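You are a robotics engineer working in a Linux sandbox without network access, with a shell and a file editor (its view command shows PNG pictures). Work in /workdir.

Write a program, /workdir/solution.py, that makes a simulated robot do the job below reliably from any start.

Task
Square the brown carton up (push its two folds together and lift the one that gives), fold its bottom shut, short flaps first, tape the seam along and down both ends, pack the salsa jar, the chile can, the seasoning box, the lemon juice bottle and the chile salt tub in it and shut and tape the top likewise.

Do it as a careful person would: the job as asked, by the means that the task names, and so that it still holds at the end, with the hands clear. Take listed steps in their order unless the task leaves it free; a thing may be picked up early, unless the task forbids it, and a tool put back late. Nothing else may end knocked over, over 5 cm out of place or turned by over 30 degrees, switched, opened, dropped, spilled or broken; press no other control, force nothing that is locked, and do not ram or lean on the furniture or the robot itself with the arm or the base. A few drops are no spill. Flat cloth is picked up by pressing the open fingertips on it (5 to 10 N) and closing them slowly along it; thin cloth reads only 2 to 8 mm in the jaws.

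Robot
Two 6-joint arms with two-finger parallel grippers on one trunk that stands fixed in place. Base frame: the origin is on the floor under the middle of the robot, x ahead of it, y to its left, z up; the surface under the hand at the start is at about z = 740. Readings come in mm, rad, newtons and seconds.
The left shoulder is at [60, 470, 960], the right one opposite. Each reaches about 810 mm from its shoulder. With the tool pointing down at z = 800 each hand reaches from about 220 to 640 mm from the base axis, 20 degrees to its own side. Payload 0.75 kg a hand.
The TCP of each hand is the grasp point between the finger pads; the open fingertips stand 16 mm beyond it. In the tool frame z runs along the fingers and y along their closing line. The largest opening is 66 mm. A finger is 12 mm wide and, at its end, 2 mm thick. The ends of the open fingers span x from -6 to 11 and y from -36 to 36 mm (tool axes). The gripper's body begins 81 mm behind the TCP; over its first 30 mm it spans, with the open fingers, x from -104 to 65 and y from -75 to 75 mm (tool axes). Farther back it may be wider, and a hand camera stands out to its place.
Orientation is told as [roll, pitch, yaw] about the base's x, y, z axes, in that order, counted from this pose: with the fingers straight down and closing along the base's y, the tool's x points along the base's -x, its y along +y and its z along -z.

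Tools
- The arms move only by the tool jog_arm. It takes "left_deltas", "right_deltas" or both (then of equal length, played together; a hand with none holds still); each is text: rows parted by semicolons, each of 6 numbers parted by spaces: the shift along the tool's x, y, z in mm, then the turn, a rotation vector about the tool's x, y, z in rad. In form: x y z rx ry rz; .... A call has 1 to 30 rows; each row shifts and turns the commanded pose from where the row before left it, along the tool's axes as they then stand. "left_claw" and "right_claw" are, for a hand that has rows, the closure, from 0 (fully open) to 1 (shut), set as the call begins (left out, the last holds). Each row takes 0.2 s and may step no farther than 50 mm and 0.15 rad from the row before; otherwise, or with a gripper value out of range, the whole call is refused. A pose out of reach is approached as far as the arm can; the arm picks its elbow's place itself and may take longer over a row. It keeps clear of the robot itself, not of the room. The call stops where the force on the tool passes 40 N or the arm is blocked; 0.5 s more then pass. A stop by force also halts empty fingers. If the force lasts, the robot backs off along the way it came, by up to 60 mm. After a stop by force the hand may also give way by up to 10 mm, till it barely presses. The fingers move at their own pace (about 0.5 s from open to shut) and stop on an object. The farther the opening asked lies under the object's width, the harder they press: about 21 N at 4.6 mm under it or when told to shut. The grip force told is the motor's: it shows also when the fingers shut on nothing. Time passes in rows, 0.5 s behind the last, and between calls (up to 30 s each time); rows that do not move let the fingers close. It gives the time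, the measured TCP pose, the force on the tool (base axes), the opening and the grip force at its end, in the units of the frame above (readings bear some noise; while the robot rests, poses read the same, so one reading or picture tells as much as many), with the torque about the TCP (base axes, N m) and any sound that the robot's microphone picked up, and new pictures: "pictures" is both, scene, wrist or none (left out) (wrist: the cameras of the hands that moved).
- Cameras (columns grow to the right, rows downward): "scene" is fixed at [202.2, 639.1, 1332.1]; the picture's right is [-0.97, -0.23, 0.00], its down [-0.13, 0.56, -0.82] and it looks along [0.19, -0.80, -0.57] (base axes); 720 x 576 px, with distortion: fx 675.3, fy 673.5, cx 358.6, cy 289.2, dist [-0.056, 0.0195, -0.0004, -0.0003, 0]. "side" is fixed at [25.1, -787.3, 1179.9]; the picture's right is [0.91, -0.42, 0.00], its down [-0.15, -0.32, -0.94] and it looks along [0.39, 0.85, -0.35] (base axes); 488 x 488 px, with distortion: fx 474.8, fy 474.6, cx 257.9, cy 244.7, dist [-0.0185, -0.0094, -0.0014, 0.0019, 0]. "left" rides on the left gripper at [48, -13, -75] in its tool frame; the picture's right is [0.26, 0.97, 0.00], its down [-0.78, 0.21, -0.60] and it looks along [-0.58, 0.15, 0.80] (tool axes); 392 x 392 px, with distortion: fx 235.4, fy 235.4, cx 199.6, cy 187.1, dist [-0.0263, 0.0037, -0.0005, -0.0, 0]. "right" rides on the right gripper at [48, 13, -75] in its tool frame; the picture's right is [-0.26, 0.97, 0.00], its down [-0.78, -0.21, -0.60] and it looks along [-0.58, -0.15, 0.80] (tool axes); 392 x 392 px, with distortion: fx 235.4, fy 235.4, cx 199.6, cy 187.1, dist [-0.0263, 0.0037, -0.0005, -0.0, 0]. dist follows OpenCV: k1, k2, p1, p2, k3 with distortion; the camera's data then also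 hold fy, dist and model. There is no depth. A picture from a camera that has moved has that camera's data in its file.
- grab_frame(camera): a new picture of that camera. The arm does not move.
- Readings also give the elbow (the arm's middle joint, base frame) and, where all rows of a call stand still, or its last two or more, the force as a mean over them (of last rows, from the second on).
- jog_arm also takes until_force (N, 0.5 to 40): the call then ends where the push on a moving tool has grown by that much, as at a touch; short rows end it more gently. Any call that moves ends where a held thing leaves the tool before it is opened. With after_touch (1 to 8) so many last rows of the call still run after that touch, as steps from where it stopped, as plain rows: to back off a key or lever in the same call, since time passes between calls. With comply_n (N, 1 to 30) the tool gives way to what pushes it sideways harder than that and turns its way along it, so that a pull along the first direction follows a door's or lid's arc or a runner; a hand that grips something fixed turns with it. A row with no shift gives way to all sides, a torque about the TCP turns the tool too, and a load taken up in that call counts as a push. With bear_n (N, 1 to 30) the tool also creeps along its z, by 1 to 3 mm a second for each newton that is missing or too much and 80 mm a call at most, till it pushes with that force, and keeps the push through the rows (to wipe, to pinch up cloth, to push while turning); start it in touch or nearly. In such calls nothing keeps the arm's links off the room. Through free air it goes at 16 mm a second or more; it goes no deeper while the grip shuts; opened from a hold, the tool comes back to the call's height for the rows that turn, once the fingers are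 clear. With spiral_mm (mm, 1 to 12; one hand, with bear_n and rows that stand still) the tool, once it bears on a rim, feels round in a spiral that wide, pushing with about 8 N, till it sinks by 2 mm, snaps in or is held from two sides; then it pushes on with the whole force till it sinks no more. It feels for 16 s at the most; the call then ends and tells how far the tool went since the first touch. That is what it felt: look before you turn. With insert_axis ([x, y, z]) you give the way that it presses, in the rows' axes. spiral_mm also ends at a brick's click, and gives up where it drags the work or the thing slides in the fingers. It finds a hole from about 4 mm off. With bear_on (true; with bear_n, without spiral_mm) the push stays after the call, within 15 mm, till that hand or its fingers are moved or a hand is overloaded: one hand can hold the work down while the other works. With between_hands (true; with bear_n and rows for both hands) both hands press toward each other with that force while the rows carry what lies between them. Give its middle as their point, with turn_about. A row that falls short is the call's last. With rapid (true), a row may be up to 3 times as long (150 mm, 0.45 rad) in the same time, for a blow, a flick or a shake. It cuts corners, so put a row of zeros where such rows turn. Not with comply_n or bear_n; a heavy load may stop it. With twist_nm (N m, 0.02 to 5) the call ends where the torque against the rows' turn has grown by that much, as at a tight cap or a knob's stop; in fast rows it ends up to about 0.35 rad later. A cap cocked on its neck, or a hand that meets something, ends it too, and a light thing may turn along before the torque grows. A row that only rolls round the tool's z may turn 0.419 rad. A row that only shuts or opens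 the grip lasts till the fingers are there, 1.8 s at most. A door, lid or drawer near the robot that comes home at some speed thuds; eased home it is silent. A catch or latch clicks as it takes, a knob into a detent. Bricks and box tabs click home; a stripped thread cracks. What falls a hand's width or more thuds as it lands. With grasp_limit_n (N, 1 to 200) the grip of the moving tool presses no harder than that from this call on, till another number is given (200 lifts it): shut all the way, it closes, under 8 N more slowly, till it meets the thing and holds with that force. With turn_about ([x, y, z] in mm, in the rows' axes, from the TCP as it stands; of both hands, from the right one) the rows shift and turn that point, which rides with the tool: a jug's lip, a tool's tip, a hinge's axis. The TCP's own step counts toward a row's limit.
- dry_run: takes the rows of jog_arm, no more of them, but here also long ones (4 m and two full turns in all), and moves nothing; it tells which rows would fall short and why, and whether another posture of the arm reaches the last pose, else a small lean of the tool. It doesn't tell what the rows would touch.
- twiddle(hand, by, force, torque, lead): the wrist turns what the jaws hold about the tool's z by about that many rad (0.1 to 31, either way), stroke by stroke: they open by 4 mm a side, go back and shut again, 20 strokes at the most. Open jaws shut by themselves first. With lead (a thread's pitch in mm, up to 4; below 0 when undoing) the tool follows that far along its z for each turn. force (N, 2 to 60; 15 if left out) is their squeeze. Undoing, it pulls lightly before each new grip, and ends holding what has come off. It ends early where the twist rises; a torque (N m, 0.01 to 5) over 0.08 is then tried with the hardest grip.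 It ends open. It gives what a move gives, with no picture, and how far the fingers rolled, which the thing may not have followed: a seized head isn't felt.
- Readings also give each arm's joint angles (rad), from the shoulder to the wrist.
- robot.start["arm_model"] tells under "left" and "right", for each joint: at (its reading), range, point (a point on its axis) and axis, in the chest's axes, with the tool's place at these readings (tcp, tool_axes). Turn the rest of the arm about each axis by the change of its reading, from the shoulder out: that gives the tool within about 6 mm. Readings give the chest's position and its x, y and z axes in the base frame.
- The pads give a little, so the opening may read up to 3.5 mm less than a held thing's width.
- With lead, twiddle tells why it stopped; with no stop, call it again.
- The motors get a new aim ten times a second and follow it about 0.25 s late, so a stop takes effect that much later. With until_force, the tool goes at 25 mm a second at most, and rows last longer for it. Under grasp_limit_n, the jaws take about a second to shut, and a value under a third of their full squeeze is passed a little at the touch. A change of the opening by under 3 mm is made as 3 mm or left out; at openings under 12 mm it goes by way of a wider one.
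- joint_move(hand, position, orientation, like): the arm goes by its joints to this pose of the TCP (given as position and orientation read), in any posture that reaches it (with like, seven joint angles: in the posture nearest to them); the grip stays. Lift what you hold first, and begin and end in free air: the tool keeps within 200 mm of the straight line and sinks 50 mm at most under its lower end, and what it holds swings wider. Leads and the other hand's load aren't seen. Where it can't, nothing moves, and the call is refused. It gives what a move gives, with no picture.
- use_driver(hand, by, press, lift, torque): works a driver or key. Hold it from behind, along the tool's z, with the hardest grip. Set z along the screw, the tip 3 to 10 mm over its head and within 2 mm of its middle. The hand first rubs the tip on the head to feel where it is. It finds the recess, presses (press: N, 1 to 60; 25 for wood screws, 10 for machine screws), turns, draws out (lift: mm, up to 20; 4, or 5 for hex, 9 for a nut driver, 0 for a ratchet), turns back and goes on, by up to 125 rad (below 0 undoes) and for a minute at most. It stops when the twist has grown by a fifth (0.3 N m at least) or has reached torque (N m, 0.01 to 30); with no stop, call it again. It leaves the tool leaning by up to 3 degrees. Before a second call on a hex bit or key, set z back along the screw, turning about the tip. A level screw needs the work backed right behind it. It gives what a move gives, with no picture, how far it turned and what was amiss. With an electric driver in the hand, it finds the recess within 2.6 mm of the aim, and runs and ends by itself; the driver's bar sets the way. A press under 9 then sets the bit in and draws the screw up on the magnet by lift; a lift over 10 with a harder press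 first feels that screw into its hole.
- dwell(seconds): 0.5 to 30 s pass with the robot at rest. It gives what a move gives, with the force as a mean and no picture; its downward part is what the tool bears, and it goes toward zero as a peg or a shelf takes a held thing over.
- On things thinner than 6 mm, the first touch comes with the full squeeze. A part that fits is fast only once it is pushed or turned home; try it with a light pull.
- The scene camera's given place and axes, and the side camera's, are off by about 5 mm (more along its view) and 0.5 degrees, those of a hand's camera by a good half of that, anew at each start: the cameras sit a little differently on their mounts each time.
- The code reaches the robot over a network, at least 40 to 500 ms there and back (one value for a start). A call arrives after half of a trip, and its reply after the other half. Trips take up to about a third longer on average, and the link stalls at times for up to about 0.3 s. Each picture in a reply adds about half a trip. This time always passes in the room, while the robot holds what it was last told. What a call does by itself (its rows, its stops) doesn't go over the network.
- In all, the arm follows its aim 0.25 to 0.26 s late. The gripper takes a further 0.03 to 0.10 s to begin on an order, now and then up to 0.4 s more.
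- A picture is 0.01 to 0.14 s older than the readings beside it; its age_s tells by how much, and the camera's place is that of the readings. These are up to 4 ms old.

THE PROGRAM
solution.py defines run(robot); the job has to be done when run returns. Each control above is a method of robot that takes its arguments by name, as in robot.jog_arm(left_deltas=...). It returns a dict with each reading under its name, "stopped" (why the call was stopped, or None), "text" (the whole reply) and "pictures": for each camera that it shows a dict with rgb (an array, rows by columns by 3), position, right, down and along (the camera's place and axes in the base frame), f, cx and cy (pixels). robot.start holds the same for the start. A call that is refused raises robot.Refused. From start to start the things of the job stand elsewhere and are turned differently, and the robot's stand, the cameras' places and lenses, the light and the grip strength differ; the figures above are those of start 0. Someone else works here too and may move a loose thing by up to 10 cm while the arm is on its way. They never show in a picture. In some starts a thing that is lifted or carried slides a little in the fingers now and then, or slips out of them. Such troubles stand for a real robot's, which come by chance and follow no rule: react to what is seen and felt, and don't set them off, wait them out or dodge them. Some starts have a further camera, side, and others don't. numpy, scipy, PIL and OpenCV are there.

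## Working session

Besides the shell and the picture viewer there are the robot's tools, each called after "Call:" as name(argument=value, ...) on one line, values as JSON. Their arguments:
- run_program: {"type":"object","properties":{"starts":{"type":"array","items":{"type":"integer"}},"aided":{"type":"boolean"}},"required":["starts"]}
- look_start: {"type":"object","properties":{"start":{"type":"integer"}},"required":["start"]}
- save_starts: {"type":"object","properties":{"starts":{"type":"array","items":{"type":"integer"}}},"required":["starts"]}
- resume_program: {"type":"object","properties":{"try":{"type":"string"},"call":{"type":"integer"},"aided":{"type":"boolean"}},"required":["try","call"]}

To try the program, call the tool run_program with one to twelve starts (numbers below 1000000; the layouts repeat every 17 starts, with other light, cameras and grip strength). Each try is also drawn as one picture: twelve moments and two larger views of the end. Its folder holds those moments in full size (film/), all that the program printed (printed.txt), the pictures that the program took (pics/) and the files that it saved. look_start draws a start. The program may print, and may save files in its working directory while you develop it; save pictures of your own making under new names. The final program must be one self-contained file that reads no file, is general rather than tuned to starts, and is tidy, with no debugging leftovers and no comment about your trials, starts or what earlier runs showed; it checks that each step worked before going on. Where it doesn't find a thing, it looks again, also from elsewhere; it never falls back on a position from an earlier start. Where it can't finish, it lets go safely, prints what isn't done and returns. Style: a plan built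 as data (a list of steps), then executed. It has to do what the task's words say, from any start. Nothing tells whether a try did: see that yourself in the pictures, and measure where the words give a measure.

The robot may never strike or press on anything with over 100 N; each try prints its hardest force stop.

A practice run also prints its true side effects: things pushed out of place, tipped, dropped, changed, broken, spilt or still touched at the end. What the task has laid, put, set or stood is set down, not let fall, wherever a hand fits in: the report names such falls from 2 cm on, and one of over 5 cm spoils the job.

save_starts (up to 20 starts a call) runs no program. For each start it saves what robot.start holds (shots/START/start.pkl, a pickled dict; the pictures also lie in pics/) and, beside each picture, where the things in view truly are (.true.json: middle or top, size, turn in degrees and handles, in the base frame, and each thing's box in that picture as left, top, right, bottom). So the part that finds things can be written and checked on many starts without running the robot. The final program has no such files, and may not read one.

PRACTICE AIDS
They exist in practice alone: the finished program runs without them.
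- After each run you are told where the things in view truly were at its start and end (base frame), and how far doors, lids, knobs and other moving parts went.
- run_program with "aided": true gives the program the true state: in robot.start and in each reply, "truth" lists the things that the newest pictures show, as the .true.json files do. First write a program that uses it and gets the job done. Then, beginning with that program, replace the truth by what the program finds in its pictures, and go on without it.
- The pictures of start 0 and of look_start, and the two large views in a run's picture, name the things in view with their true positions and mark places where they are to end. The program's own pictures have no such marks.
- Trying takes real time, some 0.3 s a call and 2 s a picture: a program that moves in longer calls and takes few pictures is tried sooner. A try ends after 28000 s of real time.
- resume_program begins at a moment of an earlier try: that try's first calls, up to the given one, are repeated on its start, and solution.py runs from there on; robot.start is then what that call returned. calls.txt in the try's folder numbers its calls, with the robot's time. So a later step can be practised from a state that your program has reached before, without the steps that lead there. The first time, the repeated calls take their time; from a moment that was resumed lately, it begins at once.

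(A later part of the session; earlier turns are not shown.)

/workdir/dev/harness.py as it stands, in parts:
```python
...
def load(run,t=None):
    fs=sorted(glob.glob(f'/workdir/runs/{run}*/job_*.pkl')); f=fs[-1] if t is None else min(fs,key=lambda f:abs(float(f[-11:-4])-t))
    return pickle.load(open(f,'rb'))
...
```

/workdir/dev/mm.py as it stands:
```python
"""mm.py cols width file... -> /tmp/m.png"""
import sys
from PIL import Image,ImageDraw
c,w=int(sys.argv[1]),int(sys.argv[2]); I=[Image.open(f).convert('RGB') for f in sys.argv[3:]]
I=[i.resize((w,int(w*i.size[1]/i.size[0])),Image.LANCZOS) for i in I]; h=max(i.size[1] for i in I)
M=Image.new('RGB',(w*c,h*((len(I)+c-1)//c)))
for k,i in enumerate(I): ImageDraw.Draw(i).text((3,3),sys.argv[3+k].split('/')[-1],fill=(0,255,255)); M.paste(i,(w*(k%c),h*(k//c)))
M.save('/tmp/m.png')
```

```bash
cd /workdir && cat src/i_carry.py src/n_pack.py src/a_math.py
```

```text
def grasps(thing, foot, yaw, leans, tilt=0):
    """Poses that hold an upright thing from above. A lean above 0 has the camera low; a tilt has one finger low."""
    closings = (yaw + 90, yaw - 90) if thing.period else range(0, 360, 20)
    return [(foot + (thing.height - thing.depth) * UP - 16 * bool(thing.period) * heading(closing + 90),
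             axes(mix(-UP, -heading(closing + 90), lean), y=heading(closing)) @ about(0, rad(tilt)))
            for closing in closings for lean in leans]


def sighting(pose):
    """The pose short of a grasp from which the hand's camera sees the whole thing."""
    return shifted(raised(pose, 25.0), np.array([25.0, 0, -70, 0, 0.22, 0]))


def best_grasp(job, thing, hands=HANDS, leans=(-48, -40, -32, -22, -11, 0, 11, 22, 35, 48), tilts=((0,), (-9, 9), (-15, 15))):
    """The hand and pose that take a thing with the most room around, and that room; None if it is out of reach."""
    rig, found = job.rig, []
    hands = [hand for hand in hands if thing.foot[2] != LEDGE_Z or SIDE[hand] * thing.foot[1] < 60]
    for some in tilts:
        poses = [pose for tilt in some for pose in grasps(thing, thing.foot, thing.yaw, leans, tilt)]
        for hand, pose in itertools.product(hands, poses):
            if rig.posture(hand, pose, 0.15) is not None:
                room = rig.workable(hand, [sighting(pose), backed(pose, 48), pose, raised(pose, 60)], but=(thing.name, 'table', 'carton' if job.carton.angles['walls'] < 20 else ''), room=0.12)
                cost = 1.5 * rig.effort(hand, pose) + 20 * (1 + pose[1][2, 2]) + 4 * (SIDE[hand] * thing.foot[1] > 0)
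                found += [] if room is None else [(min(room, 16) - cost, hand, pose, room)]
        if found:
            return max(found, key=lambda one: one[0])[1:]
    return None


def pick(job, thing, choose):
    """Take a thing in the grasp that `choose` gives, looking at it last thing before. Returns the hand."""
    rig = job.rig
    for attempt in range(5):
        choice = choose()
        require(choice, f'the {thing.name} is out of reach')
        hand, pose = choice[:2]
        arm, before, yaw = job.arms[hand], thing.foot, thing.yaw
        if norm(job.arms[OTHER[hand]].pose[0] - pose[0]) < 300:
            job.rest(OTHER[hand])
        if not thing.find(job.views(job.look({hand: sighting(pose)})), before[2], near=before):
            job.seek(thing, before, before[2])
            continue
        job.note(thing)
        swing = wrap(thing.yaw - yaw, 180)
        if norm(thing.foot - before) > 12 or abs(swing) > 12:
            continue
        pose = pose[0] + thing.foot - before, about(2, rad(swing)) @ pose[1]
        rig.go({hand: backed(pose, 48)})
        rig.settle(hand, within=1.5)
        rig.go({hand: pose}, step=14)
        rig.claw({hand: 0}, rows=3, grasp_limit_n=thing.squeeze)
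        if abs(arm.gap - thing.grip + 2) < 7:
            place, frame = arm.pose
            frame = axes(cross(frame[:, 0], cross(UP, frame[:, 0]) * np.sign(frame[:, 1] @ cross(UP, frame[:, 0]))), x=frame[:, 0])
            thing.hold = (thing.foot - place) @ frame, frame.T @ about(2, rad(thing.yaw))
            arm.carry([solid.moved(*thing.hold) for solid in thing.solids])
            del rig.things[thing.name]
            return hand
        rig.go({hand: pose}, {hand: pose}, {hand: backed(pose, 90)}, claw={hand: 66})
    raise Trouble(f'the {thing.name} could not be taken')


def carried_to(thing, foot, yaw):
    """The tool's pose that stands a held thing upright at a place."""
    frame = about(2, rad(yaw)) @ thing.hold[1].T
    return foot - frame @ thing.hold[0], frame


def holds(job, hand, thing):
    """Whether a hand still has a thing; if not, it is looked for where it fell."""
    arm = job.arms[hand]
    if arm.gap > thing.grip - 14:
        return True
    arm.carry([])
    job.rig.shift({hand: 40.0}, claw={hand: 66}, grasp_limit_n=200)
    under = level(arm.pose[0]) + TABLE_Z * UP
    job.seek(thing, under, LEDGE_Z)
    return False


def lifts(job, hand, thing):
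    job.rig.shift({hand: 30.0}, step=12)
    return holds(job, hand, thing)


def put(job, hand, thing, foot, yaw, gap=66.0, away=None):
    """Set a held thing down from just above its place, and leave it."""
    rig, pose = job.rig, carried_to(thing, foot, yaw)
    rig.go({hand: raised(pose, 14.0)}, step=22)
    rig.go({hand: pose}, step=5, push={hand: -2.0 * UP})
    rig.go({hand: pose}, claw={hand: gap})
    thing.foot, thing.yaw = foot, yaw
    job.arms[hand].carry([])
    rig.go({hand: away or backed(pose, 70)}, step=25, grasp_limit_n=200)
    job.note(thing)


def parking_place(job, hand, thing):
    """A free place on the ledge beside the robot, and the yaw that a held thing is to have there."""
    rig, found = job.rig, []
    others = [other.foot for other in job.groceries.values() if other is not thing]
    for x, y, swing in itertools.product((105, 15, -75), range(190, 331, 35), range(-180, 180, 30)):
        foot = np.array([x, -SIDE[hand] * y, LEDGE_Z])
        pose = carried_to(thing, foot, thing.yaw + swing)
        if all(norm(level(foot - other)) > 88 for other in others) and rig.posture(hand, pose, 0.2) is not None:
            found.append((rig.effort(hand, pose) + abs(x - 105) / 200, foot, thing.yaw + swing, pose))
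    for _, foot, yaw, pose in sorted(found, key=lambda one: one[0]):
        if (rig.workable(hand, [raised(pose, 30.0), pose, backed(pose, 70)], but=('ledge',), room=0.15) or 0) > 12:
            return foot, yaw
    raise Trouble(f'there is no room to put the {thing.name} aside')


def work_space(job):
    """Blocks that the carton and the hands will pass through."""
    start, end = job.carton, flat_carton(job.site + 70 * heading(-90), -90)
    sweep = [Block(start.middle + (end.middle - start.middle) * k, (190, 140, 50),
                   about(2, rad(-90 + (1 - k) * wrap(bearing(start.frame[:, 0]) + 90)))) for k in np.linspace(0, 1, 5)]
    return sweep + [Block(job.site + [0, -60, 0], (140, 280, 100)), Block(job.site + [160, 0, 0], (85, 95, 100))]


def set_aside(job, hand, thing):
    """Carry a thing that a hand has taken to the ledge."""
    if lifts(job, hand, thing):
        foot, yaw = parking_place(job, hand, thing)
        job.rig.travel({hand: raised(carried_to(thing, foot, yaw), 30.0)}, pace=0.85)
        if holds(job, hand, thing):
            put(job, hand, thing, foot, yaw)


def park(job, thing):
    set_aside(job, pick(job, thing, lambda: best_grasp(job, thing)), thing)


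def clear_table(job):
    """Put the groceries that stand in the way on the ledge."""
    space = work_space(job)
    for attempt in range(9):
        options = {thing: best_grasp(job, thing) for thing in job.groceries.values() if thing.foot[2] == TABLE_Z
                   and min(block.distance(part.skin(12)).min() for block in space for part in thing.blocks()) < 0}
        if not options:
            return
        park(job, max(options, key=lambda one: min(options[one][2], 14) - one.foot[0] / 200 if options[one] else -99))
    raise Trouble('the table could not be cleared')
FLOOR_Z = TABLE_Z + 2 * CARD
SLOTS = {'salsa jar': (45, 38, 'chile can'), 'chile can': (45, 39, 'salsa jar'), 'seasoning box': (0, -24, 'seasoning box'),
         'lemon juice bottle': (58, -39, 'chile salt tub'), 'chile salt tub': (56, -39, 'lemon juice bottle')}


def spread_flaps(job):
    """Bend the short top flaps outward, so that a hand fits between them."""
    rig, shut = job.rig, dict.fromkeys(HANDS, 0)
    for attempt in range(3):
        centre(job)
        carton = job.carton
        flaps = upper_flaps(carton, standing(carton)[1])
        way = [(30, 52), (0, 55), (-28, 47), (-48, 26), (-56, 2), (-52, -16), (-58, 20), (-45, 100)]
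        rig.travel(tucking(carton, 30, 100, 25, 0), claw=shut, within=4)
        rig.go(*[tucking(carton, *point, 25, 0) for point in way], step=11)
        job.believe(carton.set(dict.fromkeys(flaps, -50.0)))
        job.observe(dict.fromkeys(flaps, (-80, 8)))
        if max(job.carton.angles[flap] for flap in flaps) < -36:
            return
    raise Trouble('the top flaps do not stay spread')


def slot(job, thing):
    """Where a thing is to stand in the carton, and its yaw. Of two that share a row, each takes its own side."""
    (middle, along, far), (at, across, partner) = standing(job.carton), SLOTS[thing.name]
    other = job.groceries[partner].foot
    side = np.sign((middle if other[2] == FLOOR_Z else thing.foot) @ along - other @ along)
    return level(middle + side * at * along + across * far) + FLOOR_Z * UP, bearing(far)


def entering(job, hand, pose, foot):
    """The way of a hand in over the end of the carton and down to the pose that sets a thing on its foot."""
    middle, along, far = standing(job.carton)
    inward = far * ((middle - foot) @ far)
    return [raised(pose, level(middle - foot) + 95 * SIDE[hand] * along - 0.5 * inward + 165 * UP),
            raised(pose, 0.1 * inward + 100 * UP), pose]


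def best_entry(job, hand, thing, foot, poses):
    """Of some poses that set a thing in the carton: the merit, the room around the hand and the index of the best."""
    rig, found = job.rig, [(-99.0, -99.0, 0)]
    blocks = [Block(block.middle + 15 * block.frame[:, 2], block.half + 15 * UP, block.frame) for block in job.carton.blocks()]
    blocks += [other.blocks()[0] for other in job.groceries.values() if other.foot[2] == FLOOR_Z and other is not thing]
    points = hand_points(hand, thing.grip + 8)
    for k, pose in enumerate(poses):
        q = rig.posture(hand, pose, 0.15)
        room = -99 if q is None else min(block.distance(pose[0] + points @ pose[1].T).min() for block in blocks)
        if room > -4 and rig.workable(hand, entering(job, hand, pose, foot), room=0.1):
            found.append((min(room, 14) - 1.5 * abs(q[5] - q[0]), room, k))
    return max(found)


def packing_grasp(job, thing):
    """The hand and pose that take a thing so that it can be set in its slot, or None."""
    (foot, yaw), found = slot(job, thing), []
    for hand, lean in itertools.product(HANDS, (21, 24, 27, 29, 32)):
        merit, room, _ = best_entry(job, hand, thing, foot, grasps(thing, foot, yaw, [lean]))
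        option = best_grasp(job, thing, [hand], [lean], [(0,)]) if room > -4 else None
        if option and option[2] > 4:
            found.append((merit + min(option[2], 10), *option[:2]))
    return max(found, key=lambda one: one[0])[1:] if found else None


def packed(job, hand, thing):
    """Whether a thing that was just set down shows in the carton or, failing that, nowhere outside it."""
    foot, pictures = thing.foot, []
    for elevation in (80, 68):
        pictures += job.look({hand: job.viewpoint(hand, foot + 60 * UP, 240, (60, 90, 120, 150), (elevation,))})
        if thing.find(job.views(pictures), FLOOR_Z, near=foot, enough=0.3) and norm(thing.foot - foot) < 40:
            job.note(thing)
            return True
        thing.foot = foot
    job.rest(hand)
    pictures += [job.rig.picture(camera) for camera in job.rig.fixed_cameras]
    if thing.find(job.views(pictures), taken=[Block(job.carton.middle, (120, 60, 85), job.carton.frame)], enough=0.5):
        job.note(thing)
    return thing.foot[2] == FLOOR_Z


def pack(job, name):
    """Set a grocery upright in its slot in the carton."""
    rig, thing = job.rig, job.groceries[name]
    for attempt in range(6):
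        if thing.foot[2] == FLOOR_Z:
            return
        centre(job)
        if packing_grasp(job, thing) is None:
            park(job, thing)
            continue
        hand = pick(job, thing, lambda: packing_grasp(job, thing))
        if not lifts(job, hand, thing):
            continue
        foot, yaw = slot(job, thing)
        swings = range(0, 360, 180 if thing.period else 10)
        best = best_entry(job, hand, thing, foot, [carried_to(thing, foot, yaw + swing) for swing in swings])[2]
        watcher = OTHER[hand]
        rig.travel({watcher: job.viewpoint(watcher, job.carton.middle, 330)}, claw={watcher: 66})
        rig.travel({hand: entering(job, hand, carried_to(thing, foot, yaw + swings[best]), foot)[0]}, pace=0.85)
        if not holds(job, hand, thing):
            continue
        job.observe(hands=[watcher], distances=(330, 380))
        foot, yaw = slot(job, thing)
        way = entering(job, hand, carried_to(thing, foot, yaw + swings[best]), foot)
        rig.go(*[{hand: pose} for pose in way[:2]], step=22)
        rig.settle(hand, within=1.5)
        put(job, hand, thing, foot, yaw + swings[best], thing.grip + 8, way[1])
        job.rest(watcher)
        if packed(job, hand, thing):
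            return
    raise Trouble(f'the {name} could not be packed')
import contextlib
import itertools
import re

import cv2
import numpy as np
from scipy.optimize import minimize
from scipy.spatial.transform import Rotation

UP = np.array([0.0, 0.0, 1.0])
AHEAD = np.array([1.0, 0.0, 0.0])
HANDS = ('left', 'right')
SIDE = {'left': -1, 'right': 1}
OTHER = {'left': 'right', 'right': 'left'}
TOOL_AT_REST = np.diag([-1.0, 1.0, -1.0])


class Trouble(Exception):
    """A step did not work."""


def rad(degrees):
    return np.radians(degrees)


def unit(v):
    v = np.asarray(v, float)
    return v / np.linalg.norm(v)


def norm(v):
    return float(np.linalg.norm(v))


def cross(a, b):
    return np.array([a[1] * b[2] - a[2] * b[1], a[2] * b[0] - a[0] * b[2], a[0] * b[1] - a[1] * b[0]])


def turn(vector):
    """Rotation matrix of a rotation vector."""
    return cv2.Rodrigues(np.asarray(vector, float))[0]


def turn_of(matrix):
    """Rotation vector of a rotation matrix."""
    return Rotation.from_matrix(matrix).as_rotvec()


def about(axis, angle):
    """Rotation matrix about the x, y or z axis (0, 1, 2)."""
    c, s = np.cos(angle), np.sin(angle)
    i, j = (axis + 1) % 3, (axis + 2) % 3
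    m = np.eye(3)
    m[i, i], m[i, j], m[j, i], m[j, j] = c, -s, s, c
    return m


def heading(degrees):
    return np.array([np.cos(rad(degrees)), np.sin(rad(degrees)), 0.0])


def mix(a, b, degrees):
    """The direction that lies so many degrees from a toward b."""
    return np.cos(rad(degrees)) * np.asarray(a) + np.sin(rad(degrees)) * np.asarray(b)


def wrap(degrees, period=360):
    return (degrees + period / 2) % period - period / 2


def axes(z, x=None, y=None):
    """Axes with this z, and with x or y as near to the given one as can be."""
    z = unit(z)
    if x is None:
        x = cross(y, z)
    x = unit(x - z * np.dot(x, z))
    return np.column_stack([x, cross(z, x), z])


def line(a, b, step=30.0, swing=0.1, count=None):
    """Poses from a (left out) to b, evenly spaced."""
    w = turn_of(a[1].T @ b[1])
    count = count or max(1, int(np.ceil(max(norm(b[0] - a[0]) / step, norm(w) / swing))))
    return [(a[0] + (b[0] - a[0]) * k / count, a[1] @ turn(w * k / count)) for k in range(1, count + 1)]


def shifted(pose, change):
    """A pose moved along and turned about its own axes."""
    return pose[0] + pose[1] @ change[:3], pose[1] @ turn(change[3:])


def raised(pose, by):
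    return pose[0] + np.asarray(by) * (UP if np.isscalar(by) else 1), pose[1]


def backed(pose, by):
    """A tool's pose drawn back along its fingers."""
    return pose[0] - by * pose[1][:, 2], pose[1]


def tip_at(point, frame, side=0.0):
    """The tool's pose that brings the fingertips, or the tip that lies so far along the tool's y, to a point."""
    return point - frame @ [0.0, side, 16.0], frame


def level(v):
    return np.array([v[0], v[1], 0.0])


def bearing(v):
    return float(np.degrees(np.arctan2(v[1], v[0])))


def ramp(values, zero, one):
    return np.clip((values - zero) / (one - zero), 0, 1)


def require(condition, trouble):
    if not condition:
        raise Trouble(trouble)


class Block:
    """A box whose upright edges may be rounded, up to a cylinder."""

    def __init__(self, middle, half, frame=np.eye(3), rounding=0.0):
        self.middle, self.half = np.array(middle, float), np.array(half, float)
        self.frame, self.rounding = frame, rounding

    def distance(self, points):
        d = np.abs((points - self.middle) @ self.frame) - self.half
        x, y = d[..., 0] + self.rounding, d[..., 1] + self.rounding
        flat = np.hypot(np.maximum(x, 0), np.maximum(y, 0)) + np.minimum(np.maximum(x, y), 0) - self.rounding
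        return np.hypot(np.maximum(flat, 0), np.maximum(d[..., 2], 0)) + np.minimum(np.maximum(flat, d[..., 2]), 0)

    def moved(self, place, frame):
        return Block(place + frame @ self.middle, self.half, frame @ self.frame, self.rounding)

    def corners(self):
        return self.middle + (np.array(list(itertools.product((-1, 1), repeat=3))) * self.half) @ self.frame.T

    def skin(self, spacing):
        """Points all over the box's faces."""
        grid = np.array(list(itertools.product(*[np.linspace(-1, 1, int(2 * h / spacing) + 2) for h in self.half])))
        return self.middle + (grid[np.abs(grid).max(1) == 1] * self.half) @ self.frame.T


TABLE_Z, LEDGE_Z = 740.0, 833.0
LEDGE = Block((-135, 0, 808), (300, 600, 25))
```

```bash
cd /workdir && cat dev/harness.py dev/full.py
```

```text
"""dev runner: runs PLAN steps, saves the job after each step for resumes, logs truth"""
import sys,types,pickle,glob,time,resource,traceback,os
import numpy as np
resource.setrlimit(resource.RLIMIT_CPU,(900,900))
B=types.ModuleType('built'); sys.modules['built']=B
for _f in sorted(glob.glob('/workdir/src/*.py')): exec(compile(open(_f).read(),_f,'exec'),B.__dict__)
globals().update({k:v for k,v in B.__dict__.items() if not k.startswith('__')})
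np.set_printoptions(precision=1,suppress=True,linewidth=220)
f0=lambda a:','.join('%.0f'%x for x in np.ravel(a))
class Proxy:
    def __init__(s,robot): s.robot=robot; s.start=s.last=robot.start; s.Refused=robot.Refused; s.T={}; s.fresh={}; s.log=[]
    def __getattr__(s,n):
        if n.startswith('__'): raise AttributeError(n)
        def call(**k):
            r=getattr(s.robot,n)(**k); s.last=r if 'time_s' in r else s.last
            if n=='grab_frame': s.fresh={t['name']:t for t in r.get('truth') or []}; s.T.update(s.fresh)
            if r.get('stopped'): print('  STOP',r['time_s'],r['stopped'][:150])
            for l in r.get('text','').split('\n'):
                if ('heard' in l and l.replace('rip','').replace('snap','').strip(' ,')!='heard:') or 'short' in l: print('  ',r['time_s'],l[:150])
            s.log.append((n,k,{a:b for a,b in r.items() if a not in('pictures','text')})); return r
        return call
SEEN=[]; _pic=B.Rig.picture
def _keep(s,camera): p=_pic(s,camera); p.time=s.robot.last['time_s']; p.truth=dict(s.robot.fresh); p.pose=s.calibration.camera(p); SEEN.append(p); return p
B.Rig.picture=_keep
def key(r): return np.r_[r['time_s']/1.5,np.r_[r['left_joint angles'],r['right_joint angles']]/.01]
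def save(job,k):
    P=job.rig.robot; job.rig.robot=None
    if type(P.robot).__name__!='Fake':
        pickle.dump((job,k,P.T),open('job_%07.1f.pkl'%P.last['time_s'],'wb')); np.save('job_%07.1f.npy'%P.last['time_s'],key(P.last)); pickle.dump(P.log,open('log.pkl','wb')); pickle.dump(SEEN,open('seen_%07.1f.pkl'%P.last['time_s'],'wb')); SEEN.clear()
    job.rig.robot=P
B.Picture.__getstate__=lambda s:{k:v for k,v in s.__dict__.items() if k!='tones'}
def _set(s,d):
    s.__dict__.update(d); l=np.log(cv2.GaussianBlur(s.rgb.astype(np.float32),(0,0),0.8)+10); s.tones=np.dstack([l.mean(-1),l[...,0]-l[...,1],l[...,1]-l[...,2]])
B.Picture.__setstate__=_set
def load(run,t=None):
    fs=sorted(glob.glob(f'/workdir/runs/{run}*/job_*.pkl')); f=fs[-1] if t is None else min(fs,key=lambda f:abs(float(f[-11:-4])-t))
    return pickle.load(open(f,'rb'))
B.Arm.adrift=False; B.Arm.cargo=[]; B.Arm.point=np.zeros(3)
def begin(robot):
    P=Proxy(robot)
    if 'job' in vars(robot): job,k,P.T=robot.job
    elif robot.start['time_s']==0: return B.Job(P),0
    else:
        d,f=min((np.abs(np.load(f)-key(robot.start)).max(),f) for f in sorted(glob.glob('/workdir/runs/*/job_*.npy'))[::-1]); print('state',f[14:],'%.1f'%d); assert d<2
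        job,k,P.T=pickle.load(open(f[:-3]+'pkl','rb'))
    for t in B.groceries(): g=job.groceries[t.name]; g.grip,g.depth,g.parts,g.squeeze=t.grip,t.depth,t.parts,t.squeeze; job.gun.squeeze=200
    job.rig.robot=P; job.rig.note(robot.start); job.__dict__.setdefault('taped_end',0); return job,k
def truth(job,tag='',cam=None):
    P=job.rig.robot
    if cam: P.grab_frame(camera=cam)
    T=P.fresh; c=T.get('brown carton'); o=f"{tag} t={P.last['time_s']:.0f} "
    if c: o+=f"C {f0(c['centre'])} y{c['yaw']:.0f} t{c['tilt']} "
    w=[180-t['now'] if 'back' in n else t['now'] for n,t in T.items() if n.endswith('wall')]
    if w: o+='a=%.0f'%w[0]
    o+=''.join(f" {''.join(x[0] for x in n.split()[2:4]).upper()}={t['now']:.0f}" for n,t in sorted(T.items()) if 'flap' in n and abs(t['now'])>2.5 and not('bottom' in n and c and c['centre'][2]<815 and t['now']>85))
    if c and c['centre'][2]>785 and c['centre'][2]<815:
        for n in job.groceries:
            t=T.get(n)
            if t and norm(level(np.array(t['centre'])-c['centre']))<150: o+=f" {n.split()[-1]} {f0(t['centre'])}"+(f" t{t['tilt']}" if t.get('tilt',0)>2 else '')
    for h in getattr(job,'watch',()):
        a=job.arms[h]
        if a.pose[0][2]<1010: o+=f" |{h[0]} tip {f0(a.tip())} d{f0(a.target[0]-a.pose[0])} F{f0(a.force)} g{a.gap:.0f}"
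    print(o)
def belief(job):
    c=job.carton
    if c is not None: print('   b',f0(c.plates()[0][0]),'y%.0f'%bearing(c.frame[:,0]),'a=%.0f'%c.angles['walls'],' '.join(f"{''.join(x[0] for x in n.split()).upper()}={a:.0f}" for n,a in sorted(c.angles.items()) if n!='walls' and abs(a)>2.5 and not('bottom' in n and c.frame[2,1]>.5)))
def where(): return ''.join(l[:150].strip()+' / ' for l in traceback.format_exc().splitlines()[3:] if l.strip().startswith('File') and 'a_math' not in l).replace('File "/workdir/src/','').replace('", line ',':').replace('.py','')
def loud(fn):
    def f(job,*a):
        try: fn(job,*a)
        except Exception: print('  !!',where()); truth(job,'  !!','scene'); belief(job); raise
    return f
_acc=B.Job.accept
def _accept(s,fit):
    ok=_acc(s,fit); P=s.rig.robot
    if type(P.robot).__name__!='Fake' and (not ok or fit.score()<.5): print(f"  fit t={P.last['time_s']:.0f} {fit.score():.2f} n{fit.counts.sum():.0f}",ok)
    return ok
B.Job.accept=_accept
_tp=B.taped
def _taped(job,p): ok=_tp(job,p); ok or print('  not taped'); return ok
B.taped=_taped
def steps(job,k,last=99,retry=False):
    P=job.rig.robot
    for i in range(k,min(last+1,len(B.PLAN))):
        name,fn,*a=B.PLAN[i]; c0=time.process_time(); t0=P.last['time_s']
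        try: assert B.perform(job,name,loud(fn),*a) if retry else fn(job,*a) is None
        except Exception: print('FAILED',i,name); print(where(),traceback.format_exc().splitlines()[-1][:130]); save(job,i); truth(job,'','scene'); belief(job); return False
        P.grab_frame(camera='scene'); save(job,i+1); truth(job,f"== {i} ({P.last['time_s']-t0:.0f}s) {P.last['time_s']}"); i in(1,2) or 15<i<21 or belief(job)
    return True
def trace(job,hands='lr',cam='scene'):
    "truth after every Rig.go"
    go=B.Rig.go; job.watch=[h for h in HANDS if h[0] in hands]
    def g(s,*a,**k):
        r=go(s,*a,**k); truth(job,'  L%d'%[f.lineno for f in traceback.extract_stack() if 'f_rig' not in f.filename][-2],cam); return r
    B.Rig.go=g
def gun_truth(job):
    P=job.rig.robot; g=P.fresh.get('red tape gun')
    if not g or not g.get('handles'): return None
    c=np.array(g['centre']); d=np.array(g['handles'][0])-c; p,R=job.arms['right'].pose
    z=-R[:,0]; e=unit(-d); z=unit(z-e*(z@e)); f=np.cross(z,e); a=np.arctan2(16.9,93.8)
    x=e*np.cos(a)-f*np.sin(a); Rg=np.column_stack([x,np.cross(z,x),z]); return c+Rg@[141.5,-50.5,0],Rg
def gun_st(job,tag,cam='scene'):
    P=job.rig.robot; r=P.grab_frame(camera=cam); G=gun_truth(job); a=job.arms['right']; p,R=a.pose; T=P.T
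    from PIL import Image; Image.fromarray(r['pictures'][cam]['rgb']).save(tag+'.png')
    Mt=(np.array(T['brown carton']['centre'])+T['brown carton back wall']['centre'])/2; ut=heading(T['brown carton']['yaw']); ut*=-np.sign(ut[1])
    M,u,v=B.standing(job.carton); o,F=job.gun.hold; d=p+R@(o+F@B.GUN_ROLLER)-M
    s=f"{tag} t={P.last['time_s']:.0f} bel {f0([d@u,d@v,d[2]-55])}"
    if G: d=G[0]-Mt; s+=f" true {f0([d@ut,d@cross(UP,ut),d[2]-55])} n{np.degrees(np.arctan2(-G[1][2,1],-G[1][2,0])):.0f}"
    s+=f" M {f0(Mt)} y{T['brown carton']['yaw']:.0f} "+' '.join(f"{t['now']:.0f}" for n,t in sorted(T.items()) if 'flap' in n and abs(t['now'])>5 and ('front' in n or 'back' in n))
    job.gerr=(G[0]-Mt)-(p+R@(o+F@B.GUN_ROLLER)-M) if G else np.zeros(3)
    print(s,'d',f0(a.target[0]-p),'F',f0(a.force),'g%.1f'%a.gap,[(n,t.get('centre'),t.get('size')) for n,t in P.fresh.items() if 'tape' in n and 'gun' not in n] or '')
_mg=B.measure_gun
def _measure(job,pics):
    sc=_mg(job,pics)
    if sc<800 or np.abs((job.gun.seat-B.GUN_SEAT)/[14,9,12,3,7,5]).max()>1: print('  gun %.0f'%sc,f0(job.gun.seat))
    return sc
B.measure_gun=_measure
import sys; sys.path.insert(0,'/workdir/dev')
from harness import *
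def run(robot):
    job,k=begin(robot)
    steps(job,k,retry=True)
```

```bash
cd /workdir && grep -l "left the tool" runs/*/printed.txt; grep -h -B1 -A4 "left the tool" runs/110_start*/printed.txt | cut -c1-220 | head -40; cat dev/lg.py; cat src/m_turn.py
```

```text
runs/064_start7/printed.txt
runs/067_start24/printed.txt
runs/067_start7/printed.txt
runs/104_start0/printed.txt
runs/110_start4/printed.txt
runs/110_start5/printed.txt
== 1 (0s) 41.0 t=41 C 324,-75,742 y-84 t0 a=2
  STOP 104.6 stopped in row 6 (left hand): the held thing left the tool; the commanded pose is now the measured one
  !! i_carry:142, in clear_table / i_carry:131, in park / i_carry:125, in set_aside / f_rig:277, in travel / f_rig:140, in play / 
  !! t=105 C 324,-75,742 y-84 t0 a=2
   b 322,-76,742 y-84 a=2 
Trouble in the step "make room on the table": the arm was stopped: stopped in row 6 (left hand): the held thing left the tool; the commanded pose is now the measured one
== 2 (82s) 123.1 t=123 C 324,-75,742 y-84 t0 a=2
  STOP 147.1 stopped in row 3 (left hand): the force on the tool passed its limit at 40 N (the readings are from after the stop); the commanded pose is now the mea
  !! j_square:32, in straighten / f_rig:173, in go / f_rig:140, in play / 
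  !! t=147 C 313,94,742 y-84 t0 a=2
--
== 1 (0s) 39.5 t=40 C 305,-73,742 y-90 t0 a=2
  STOP 56.9 stopped in row 3 (left hand): the held thing left the tool; the commanded pose is now the measured one
  !! i_carry:142, in clear_table / i_carry:131, in park / i_carry:123, in set_aside / i_carry:82, in lifts / f_rig:176, in shift / f_rig:173, in go / f_rig:140, in play / 
  !! t=57 C 305,-73,742 y-90 t0 a=2
   b 300,-74,742 y-90 a=2 
Trouble in the step "make room on the table": the arm was stopped: stopped in row 3 (left hand): the held thing left the tool; the commanded pose is now the measured one
== 2 (78s) 117.0 t=117 C 305,-73,742 y-90 t0 a=2
  STOP 126.2 stopped in row 2 (right hand): the force on the tool passed its limit at 40 N (the readings are from after the stop); the commanded pose is now the me
  !! j_square:32, in straighten / f_rig:173, in go / f_rig:140, in play / 
  !! t=126 C 307,-65,742 y-88 t0 a=2
"""true tip places from a run's log: python3 dev/lg.py RUN_start T0 T1"""
exec(open('/workdir/dev/fk.py').read())
run=sys.argv[1]; job,k,T=load(run); L=pickle.load(open(glob.glob(f'/workdir/runs/{run}*/log.pkl')[0],'rb'))
for n,kw,r in L:
    if 'time_s' in r and float(sys.argv[2])<=r['time_s']<=float(sys.argv[3]):
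        o=f"{r['time_s']:.1f} {n[:4]}"
        if n=='grab_frame':
            c=[t for t in r.get('truth') or [] if t['name']==(sys.argv[4] if len(sys.argv)>4 else 'brown carton')]; o+=f" {kw['camera']} "+(f"{f0(c[0]['centre'])} y{c[0]['yaw']:.0f}" if c else '')
        for h in HANDS:
            if h+'_deltas' in kw:
                a=job.arms[h]; a.note(r); o+=f" |{h[0]}{kw[h+'_deltas'].count(';')+1} "+(f"{f0(a.tip())}" if a.gap<20 else f"{f0(a.tip(-a.gap/2-1))} / {f0(a.tip(a.gap/2+1))}")+f" F{f0(a.force)} g{a.gap:.0f}"
        print(o)
def clasping(point, along, roll, off):
    """A grip on the carton's short walls: the right fingertips are a pivot, the left ones have rolled it so far."""
    far = cross(UP, along)
    return {'left': tip_at(point - (109 + off) * along, axes(along, x=-mix(far, -UP, roll))),
            'right': tip_at(point + (110 + off) * along, leaning(-along, 66, -far))}


def turn_over(job):
    """Clasp the empty carton between both hands, roll it half a turn and set it down on its bottom."""
    rig, right = job.rig, heading(-90)
    goal = BENCH + (TABLE_Z + 57.0) * UP
    for attempt in range(3):
        centre(job)
        carton, (middle, along, _) = job.carton, standing(job.carton)
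        first, last = middle - 34 * UP, goal + 34 * UP
        squeeze = {hand: -5.0 * SIDE[hand] * along for hand in HANDS}
        rig.travel(clasping(first + 45 * UP, along, 0, 32), claw={'left': 40, 'right': 0})
        rig.go(clasping(first, along, 0, 12), step=14)
        rig.settle(*HANDS, within=2.5)
        rig.go(clasping(first, along, 0, -7), step=5, push=squeeze)
        way = [clasping(level(first + (last - first) * k / 6) + 890 * UP, unit(along + (right - along) * k / 6), 30 * k, -7) for k in range(7)]
        rig.go(*way, clasping(last + 14 * UP, right, 180, -7), step=12, swing=0.1, push=squeeze)
        rig.go(clasping(last - 4 * UP, right, 180, -7), step=5, push=squeeze)
        rig.go(clasping(last, right, 180, 16), clasping(last + 70 * UP, right, 180, 40), step=14)
        job.believe(Carton(goal, turn(np.pi * right) @ about(2, rad(-90 - bearing(along))) @ carton.frame, carton.angles))
        job.observe(dict.fromkeys(FLAPS[4:], (-12, 12)))
        if job.carton.frame[2, 1] > 0.9:
            return
    raise Trouble('the carton could not be turned over')
```

```bash
cd /workdir && cat src/c_view.py; sed -n 1,75p src/b_kin.py | grep -n "def \|class \|^[A-Z_]* =" ; cat dev/sp.py
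```

```text
class Picture:
    """One picture with its camera's lens and its place as told."""

    def __init__(self, camera, data, joints, cast):
        self.camera, self.joints, self.cast = camera, joints, cast
        self.rgb = np.ascontiguousarray(data['rgb'])
        u, _, vt = np.linalg.svd(np.column_stack([data['right'], data['down'], data['along']]))
        self.told = (np.array(data['position'], float), u @ vt)
        self.focal = np.array([data['f'], data.get('fy', data['f'])], float)
        self.middle = np.array([data['cx'], data['cy']], float)
        self.lens = np.array(data.get('dist', np.zeros(5)), float)
        self.size = np.array(self.rgb.shape[1::-1])
        logs = np.log(cv2.GaussianBlur(self.rgb.astype(np.float32), (0, 0), 0.8) + 10)
        r, g, b = logs[..., 0], logs[..., 1], logs[..., 2]
        self.tones = np.dstack([(r + g + b) / 3, r - g, g - b])
        self.blind = np.zeros(self.rgb.shape[:2], np.uint8)

    def project(self, points, pose):
        """Pixels of points, and their depths."""
        local = (points - pose[0]) @ pose[1]
        depth = local[..., 2]
        x, y = local[..., 0] / np.maximum(depth, 1), local[..., 1] / np.maximum(depth, 1)
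        k1, k2, p1, p2, k3 = self.lens
        rr = np.minimum(x * x + y * y, 2.5)
        gain = 1 + rr * (k1 + rr * (k2 + rr * k3))
        bent = np.stack([x * gain + 2 * p1 * x * y + p2 * (rr + 2 * x * x),
                         y * gain + p1 * (rr + 2 * y * y) + 2 * p2 * x * y], -1)
        return bent * self.focal + self.middle, depth

    def rays(self, pixels, pose):
        matrix = np.array([[self.focal[0], 0, self.middle[0]], [0, self.focal[1], self.middle[1]], [0, 0, 1]])
        flat = cv2.undistortPoints(np.asarray(pixels, float).reshape(-1, 1, 2), matrix, self.lens).reshape(-1, 2)
        rays = np.c_[flat, np.ones(len(flat))] @ pose[1].T
        return rays / np.linalg.norm(rays, axis=1, keepdims=True)

    def sample(self, image, pixels):
        """Values of an image at pixels (rows by columns by 2)."""
        pixels = np.clip(pixels, -5, 2000).astype(np.float32)
        return cv2.remap(image, pixels[..., 0], pixels[..., 1], cv2.INTER_LINEAR, borderMode=cv2.BORDER_REPLICATE)

    def shows(self, pixels, depth, border=3):
        """Which pixels lie in the picture and not behind the fingers."""
        inside = (depth > 60) & ((pixels >= border) & (pixels < self.size - border)).all(-1)
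        at = np.clip(pixels, 0, self.size - 1).astype(int)
        return inside & (self.blind[at[..., 1], at[..., 0]] == 0)

    def hide(self, points, pose, margin):
        """Mark what a convex body with these corners covers."""
        pixels, depth = self.project(points, pose)
        pixels = pixels[depth > 8]
        if len(pixels) > 2:
            hull = cv2.convexHull(np.clip(pixels, -3000, 3000).astype(np.int32))
            cv2.fillConvexPoly(self.blind, hull, 1)
            cv2.polylines(self.blind, [hull], True, 1, 2 * margin)

    def edge_maps(self, reach):
        """For eight directions, how much an edge runs that way near each pixel."""
        across, down = (cv2.Sobel(self.tones, -1, *order) * np.float32([0.25, 0.6, 0.25]) for order in ((1, 0), (0, 1)))
        maps = []
        for angle in np.arange(8) * np.pi / 8:
            strength = ((down * np.cos(angle) - across * np.sin(angle)) ** 2).sum(-1).astype(np.float32)
            maps.append(strength / (strength + 0.1 ** 2))
        disc = cv2.getStructuringElement(cv2.MORPH_ELLIPSE, (2 * reach + 1,) * 2)
        maps = [cv2.blur(cv2.dilate(np.maximum(maps[k] - maps[k - 4], 0), disc), (reach + 1,) * 2) for k in range(8)]
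        return np.array(maps)

    def share(self, colour):
        """For each pixel, how surely it has a colour (0 to 1)."""
        red, yellow = self.tones[..., 1] - self.cast[0], self.tones[..., 2] - self.cast[1]
        shares = {'red': lambda: ramp(red - yellow, 0.1, 0.4) * ramp(red, 0.35, 0.6),
                  'orange': lambda: ramp(red, 0.32, 0.45) * ramp(yellow, 0.48, 0.72),
                  'yellow': lambda: ramp(yellow - red, 0.28, 0.52) * ramp(red, -0.15, 0.0),
                  'gold': lambda: np.maximum(shares['yellow'](), ramp(self.tones[..., 0], 5.38, 5.48)),
                  'green': lambda: ramp(red, 0.05, -0.2) * ramp(yellow, 0.15, 0.35),
                  'blue': lambda: ramp(red + yellow, 0.1, -0.25),
                  'black': lambda: ramp(np.abs(red - 0.06) + np.abs(yellow - 0.1), 0.4, 0.22) * ramp(self.tones[..., 0], 4.9, 4.6),
                  'grey': lambda: 0.8 * ramp(np.abs(red - 0.05) + np.abs(yellow - 0.11), 0.27, 0.15),
                  'brown': lambda: ramp(red + yellow, 0.31, 0.43) * ramp(red + yellow, 1.15, 0.85)
                  * ramp(np.abs(yellow - red - 0.14), 0.38, 0.18)}
        return shares[colour]()

    def evidence(self, colour):
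        """For each pixel: 1 where it has a colour, below 0 where it is wood, card or ledge, 0 where it tells nothing."""
        against = np.maximum(self.share('brown'), 0 if colour in ('black', 'grey') else 0.35 * self.share('black'))
        return ((self.share(colour) - against) * (self.blind == 0)).astype(np.float32)


def row_sums(image):
    return np.cumsum(np.pad(image, 1), axis=1, dtype=np.float32)


def sum_within(sums, pixels):
    """The sum of an image, given by its row sums, over the convex hull of some pixels."""
    hull = cv2.convexHull(np.clip(pixels, -400, 1200).astype(np.float32))[:, 0]
    sides = np.roll(hull, -1, axis=0) - hull
    points = (hull[:, None] + sides[:, None] * ((np.arange(12) + 0.5) / 12)[:, None] + [0.5, 1]).astype(np.float32)
    return float(cv2.remap(sums, points[..., 0], points[..., 1], cv2.INTER_LINEAR, borderMode=cv2.BORDER_REPLICATE).mean(1) @ sides[:, 1])
1:class Linkage:
9:    def __init__(self, hand, start):
15:    def links(self, q):
24:    def pose(self, q):
27:    def postures(self, pose):
42:    def nearest(self, pose, q):
47:    def room(self, q):
51:    def posture(self, pose):
56:    def jacobian(self, q, point):
62:def finger_points(gap, side, backs=(0, 60, 85), across=(-1, 1)):
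68:PALM = {hand: [Block((0, 0, -80.5), (22, 75, 11.5)), Block((54.5, 13 * SIDE[hand], -77.5), (10.5, 10, 11.5)),
70:PALM_POINTS = {hand: np.vstack([block.skin(16) for block in PALM[hand]]) for hand in HANDS}
73:def hand_points(hand, gap):
"""pictures by time: python3 dev/sp.py RUN_start T0 T1 [cols width] -> /tmp/m.png, with truth"""
exec(open('/workdir/dev/fk.py').read())
from PIL import Image
def seen(run,t0,t1): return [p for f in sorted(glob.glob(f'/workdir/runs/{run}*/seen_*')) if float(f[-11:-4])>=t0 for p in pickle.load(open(f,'rb')) if t0<=p.time<=t1]
if __name__=='__main__' and 'sp.py' in sys.argv[0]:
    fs=[]
    for i,p in enumerate(seen(sys.argv[1],float(sys.argv[2]),float(sys.argv[3]))):
        f=f'/tmp/{p.time:.0f}{p.camera}.png'; Image.fromarray(p.rgb).save(f); fs.append(f); c=p.truth.get('brown carton')
        print(f[5:-4],c and (f0(c['centre']),c['yaw']),' '.join(f"{''.join(x[0] for x in n.split()[2:4]).upper()}={t['now']:.0f}" for n,t in sorted(p.truth.items()) if 'flap' in n))
    os.system(f"python3 /workdir/dev/mm.py {' '.join(sys.argv[4:6]) or '4 380'} "+' '.join(fs))
```

```bash
cd /workdir && grep -h "left the tool" -B2 -A3 runs/104_start0/printed.txt runs/067_start24/printed.txt runs/067_start7/printed.txt | cut -c1-200; for r in 110_start4:92:112 110_start5:48:62; do IFS=: read a b c <<< $r; echo $a; timeout 100 python3 dev/lg.py $a $b $c "seasoning box" | cut -c1-170; done; python3 - <<'E'
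import json
d=json.load(open('/workdir/shots/4/pics/000_scene.true.json'))
for t in (d if isinstance(d,list) else d.get('things',d)): print(str(t)[:260])
E
```

```text
   b 382,-1,864 y88 a=88 BB=90 FB=90 LB=91 RB=91
  not taped
  STOP 704.3 stopped in row 13 (right hand): the held thing left the tool; the commanded pose is now the measured one
FAILED 13 tape the other half of the bottom
l_tape:191, in tape_half / l_tape:91, in lay_gun / f_rig:173, in go / f_rig:140, in play /  built.Trouble: the arm was stopped: stopped in row 13 (right hand): the held thing left the tool; the comman
 t=704 C 386,0,864 y89 t90 a=89 BB=90 FB=90 LB=90 RB=90
   b 383,-2,864 y89 a=88 BB=90 FB=90 LB=91 RB=91
--
  STOP stopped in row 5 (left hand): the held thing left the tool; the commanded pose is now the measured one
Traceback (most recent call last):
--
  STOP stopped in row 5 (left hand): the held thing left the tool; the commanded pose is now the measured one
Traceback (most recent call last):
110_start4
92.2 jog_ |l9 511,56,891 / 470,2,890 F-7,10,1 g66
93.8 jog_ |l3 496,61,840 / 457,5,841 F-10,11,0 g66
94.6 jog_ |l1 495,64,837 / 456,8,837 F11,-11,-3 g66
95.5 jog_ |l1 495,64,838 / 456,9,837 F6,-8,-5 g66
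97.0 jog_ |l4 511,53,801 / 472,-3,801 F-11,10,3 g66
100.6 jog_ |l3 504,39,802 / 483,10,802 F-9,9,2 g33
101.9 jog_ |l3 501,40,822 / 481,11,822 F1,-2,-8 g33
104.6 jog_ |l27 339,-8,866 F-1,2,-0 g13
107.3 jog_ |r9 191,-414,1050 / 256,-420,1070 F2,0,-6 g66
108.6 jog_ |l3 341,-11,909 F1,-1,-6 g0
109.6 jog_ |l2 351,21,946 / 327,-42,951 F2,-2,-6 g66
111.6 jog_ |l4 405,109,1005 / 411,43,1021 F1,-1,-6 g66
110_start5
48.7 jog_ |l9 365,178,892 / 301,200,891 F-7,4,0 g66
50.2 jog_ |l3 368,196,840 / 304,219,840 F2,-0,4 g66
51.0 jog_ |l1 368,198,838 / 304,222,838 F1,-1,5 g66
52.5 jog_ |l4 365,188,792 / 302,211,792 F1,-0,4 g66
54.1 jog_ |l3 360,189,792 / 306,208,791 F0,0,5 g55
56.9 jog_ |l3 333,199,821 F1,-0,1 g0
59.6 jog_ |r9 161,-412,1043 / 225,-412,1066 F1,-0,-6 g66
60.8 jog_ |l3 335,196,856 F1,-0,-7 g0
61.9 jog_ |l2 366,185,896 / 302,208,895 F2,-1,-7 g66
{'name': 'brown carton', 'centre': [324.0, -75.0, 742.0], 'size': [210.0, 106.0, 4.0], 'yaw': -84.0, 'tilt': 0, 'foot_top_z': [740.0, 743.0]}
{'name': 'salsa jar', 'centre': [461.0, 183.0, 778.0], 'size': [56.0, 56.0, 76.0], 'yaw': 30.0, 'tilt': 0, 'foot_top_z': [740.0, 816.0], 'box': [293, 165, 330, 223]}
{'name': 'brown carton inside', 'top': [277.0, -81.0, 813.0], 'size': [198.0, 128.0], 'yaw': -84.0}
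{'name': 'chile can', 'centre': [288.0, 139.0, 770.0], 'size': [54.0, 54.0, 60.0], 'yaw': 96.0, 'tilt': 0, 'foot_top_z': [740.0, 800.0], 'box': [188, 210, 231, 264]}
{'name': 'seasoning box', 'centre': [501.0, 21.0, 779.0], 'size': [76.0, 34.0, 78.0], 'yaw': -35.0, 'tilt': 0, 'foot_top_z': [740.0, 818.0], 'box': [346, 214, 405, 277]}
{'name': 'lemon juice bottle', 'centre': [496.0, -118.0, 782.0], 'size': [42.0, 42.0, 84.0], 'yaw': -69.0, 'tilt': 0, 'foot_top_z': [740.0, 824.0], 'box': [397, 273, 432, 337]}
{'name': 'chile salt tub', 'centre': [516.0, -221.0, 781.0], 'size': [43.0, 43.0, 82.0], 'yaw': 165.0, 'tilt': 0, 'foot_top_z': [740.0, 822.0], 'box': [445, 316, 489, 389]}
{'name': 'brown carton left wall', 'centre': [320.0, -40.0, 748.0], 'moves': 'turns', 'axis': [-0.99, -0.11, 0.0], 'pivot': [328.0, -110.0, 749.0], 'now': 2.0, 'shut_open': [90.0, 0.0], 'box': [212, 279, 324, 364]}
{'name': 'brown carton left top flap', 'centre': [405.0, -31.0, 748.0], 'handles': [[432.0, -28.0, 748.0]], 'moves': 'turns', 'axis': [-0.11, 0.99, -0.03], 'pivot': [369.0, -35.0, 748.0], 'now': 0.0, 'shut_open': [90.0, 0.0], 'box': [282, 266, 371, 337]}
{'name': 'brown carton back wall', 'centre': [340.0, -214.0, 751.0], 'moves': 'turns', 'axis': [-0.99, -0.11, 0.0], 'pivot': [351.0, -319.0, 749.0], 'now': 178.0, 'shut_open': [90.0, 0.0], 'box': [247, 337, 399, 498]}
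{'name': 'brown carton back top flap', 'centre': [428.0, -205.0, 751.0], 'handles': [[455.0, -202.0, 751.0]], 'moves': 'turns', 'axis': [-0.11, 0.99, 0.0], 'pivot': [392.0, -209.0, 751.0], 'now': 0.0, 'shut_open': [90.0, 0.0], 'box': [328, 321, 465, 439]}
{'name': 'brown carton right top flap', 'centre': [428.0, -240.0, 744.0], 'handles': [[455.0, -237.0, 744.0]], 'moves': 'turns', 'axis': [0.11, -0.99, 0.03], 'pivot': [392.0, -244.0, 744.0], 'now': -0.0, 'shut_open': [90.0, 0.0], 'box': [448, 433, 462, 441]}
{'name': 'brown carton right wall', 'centre': [344.0, -250.0, 744.0], 'moves': 'turns', 'axis': [-0.99, -0.11, 0.0], 'pivot': [336.0, -180.0, 743.0], 'now': 2.0, 'shut_open': [90.0, 0.0], 'box': [325, 477, 371, 499]}
{'name': 'brown carton front top flap', 'centre': [413.0, -66.0, 742.0], 'handles': [[440.0, -63.0, 742.0]], 'moves': 'turns', 'axis': [0.11, -0.99, 0.0], 'pivot': [377.0, -70.0, 742.0], 'now': 0.0, 'shut_open': [90.0, 0.0], 'box': [326, 268, 373, 338]}
{'name': 'brown carton left bottom flap', 'centre': [236.0, -50.0, 748.0], 'handles': [[211.0, -75.0, 749.0]], 'moves': 'turns', 'axis': [0.11, -0.99, 0.03], 'pivot': [271.0, -46.0, 748.0], 'now': 0.0, 'shut_open': [90.0, 0.0], 'box': [163, 302, 249, 384]}
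{'name': 'brown carton back bottom flap', 'centre': [251.0, -224.0, 751.0], 'handles': [[228.0, -261.0, 751.0]], 'moves': 'turns', 'axis': [0.11, -0.99, 0.0], 'pivot': [287.0, -220.0, 751.0], 'now': 0.0, 'shut_open': [90.0, 0.0], 'box': [193, 367, 321, 524]}
```

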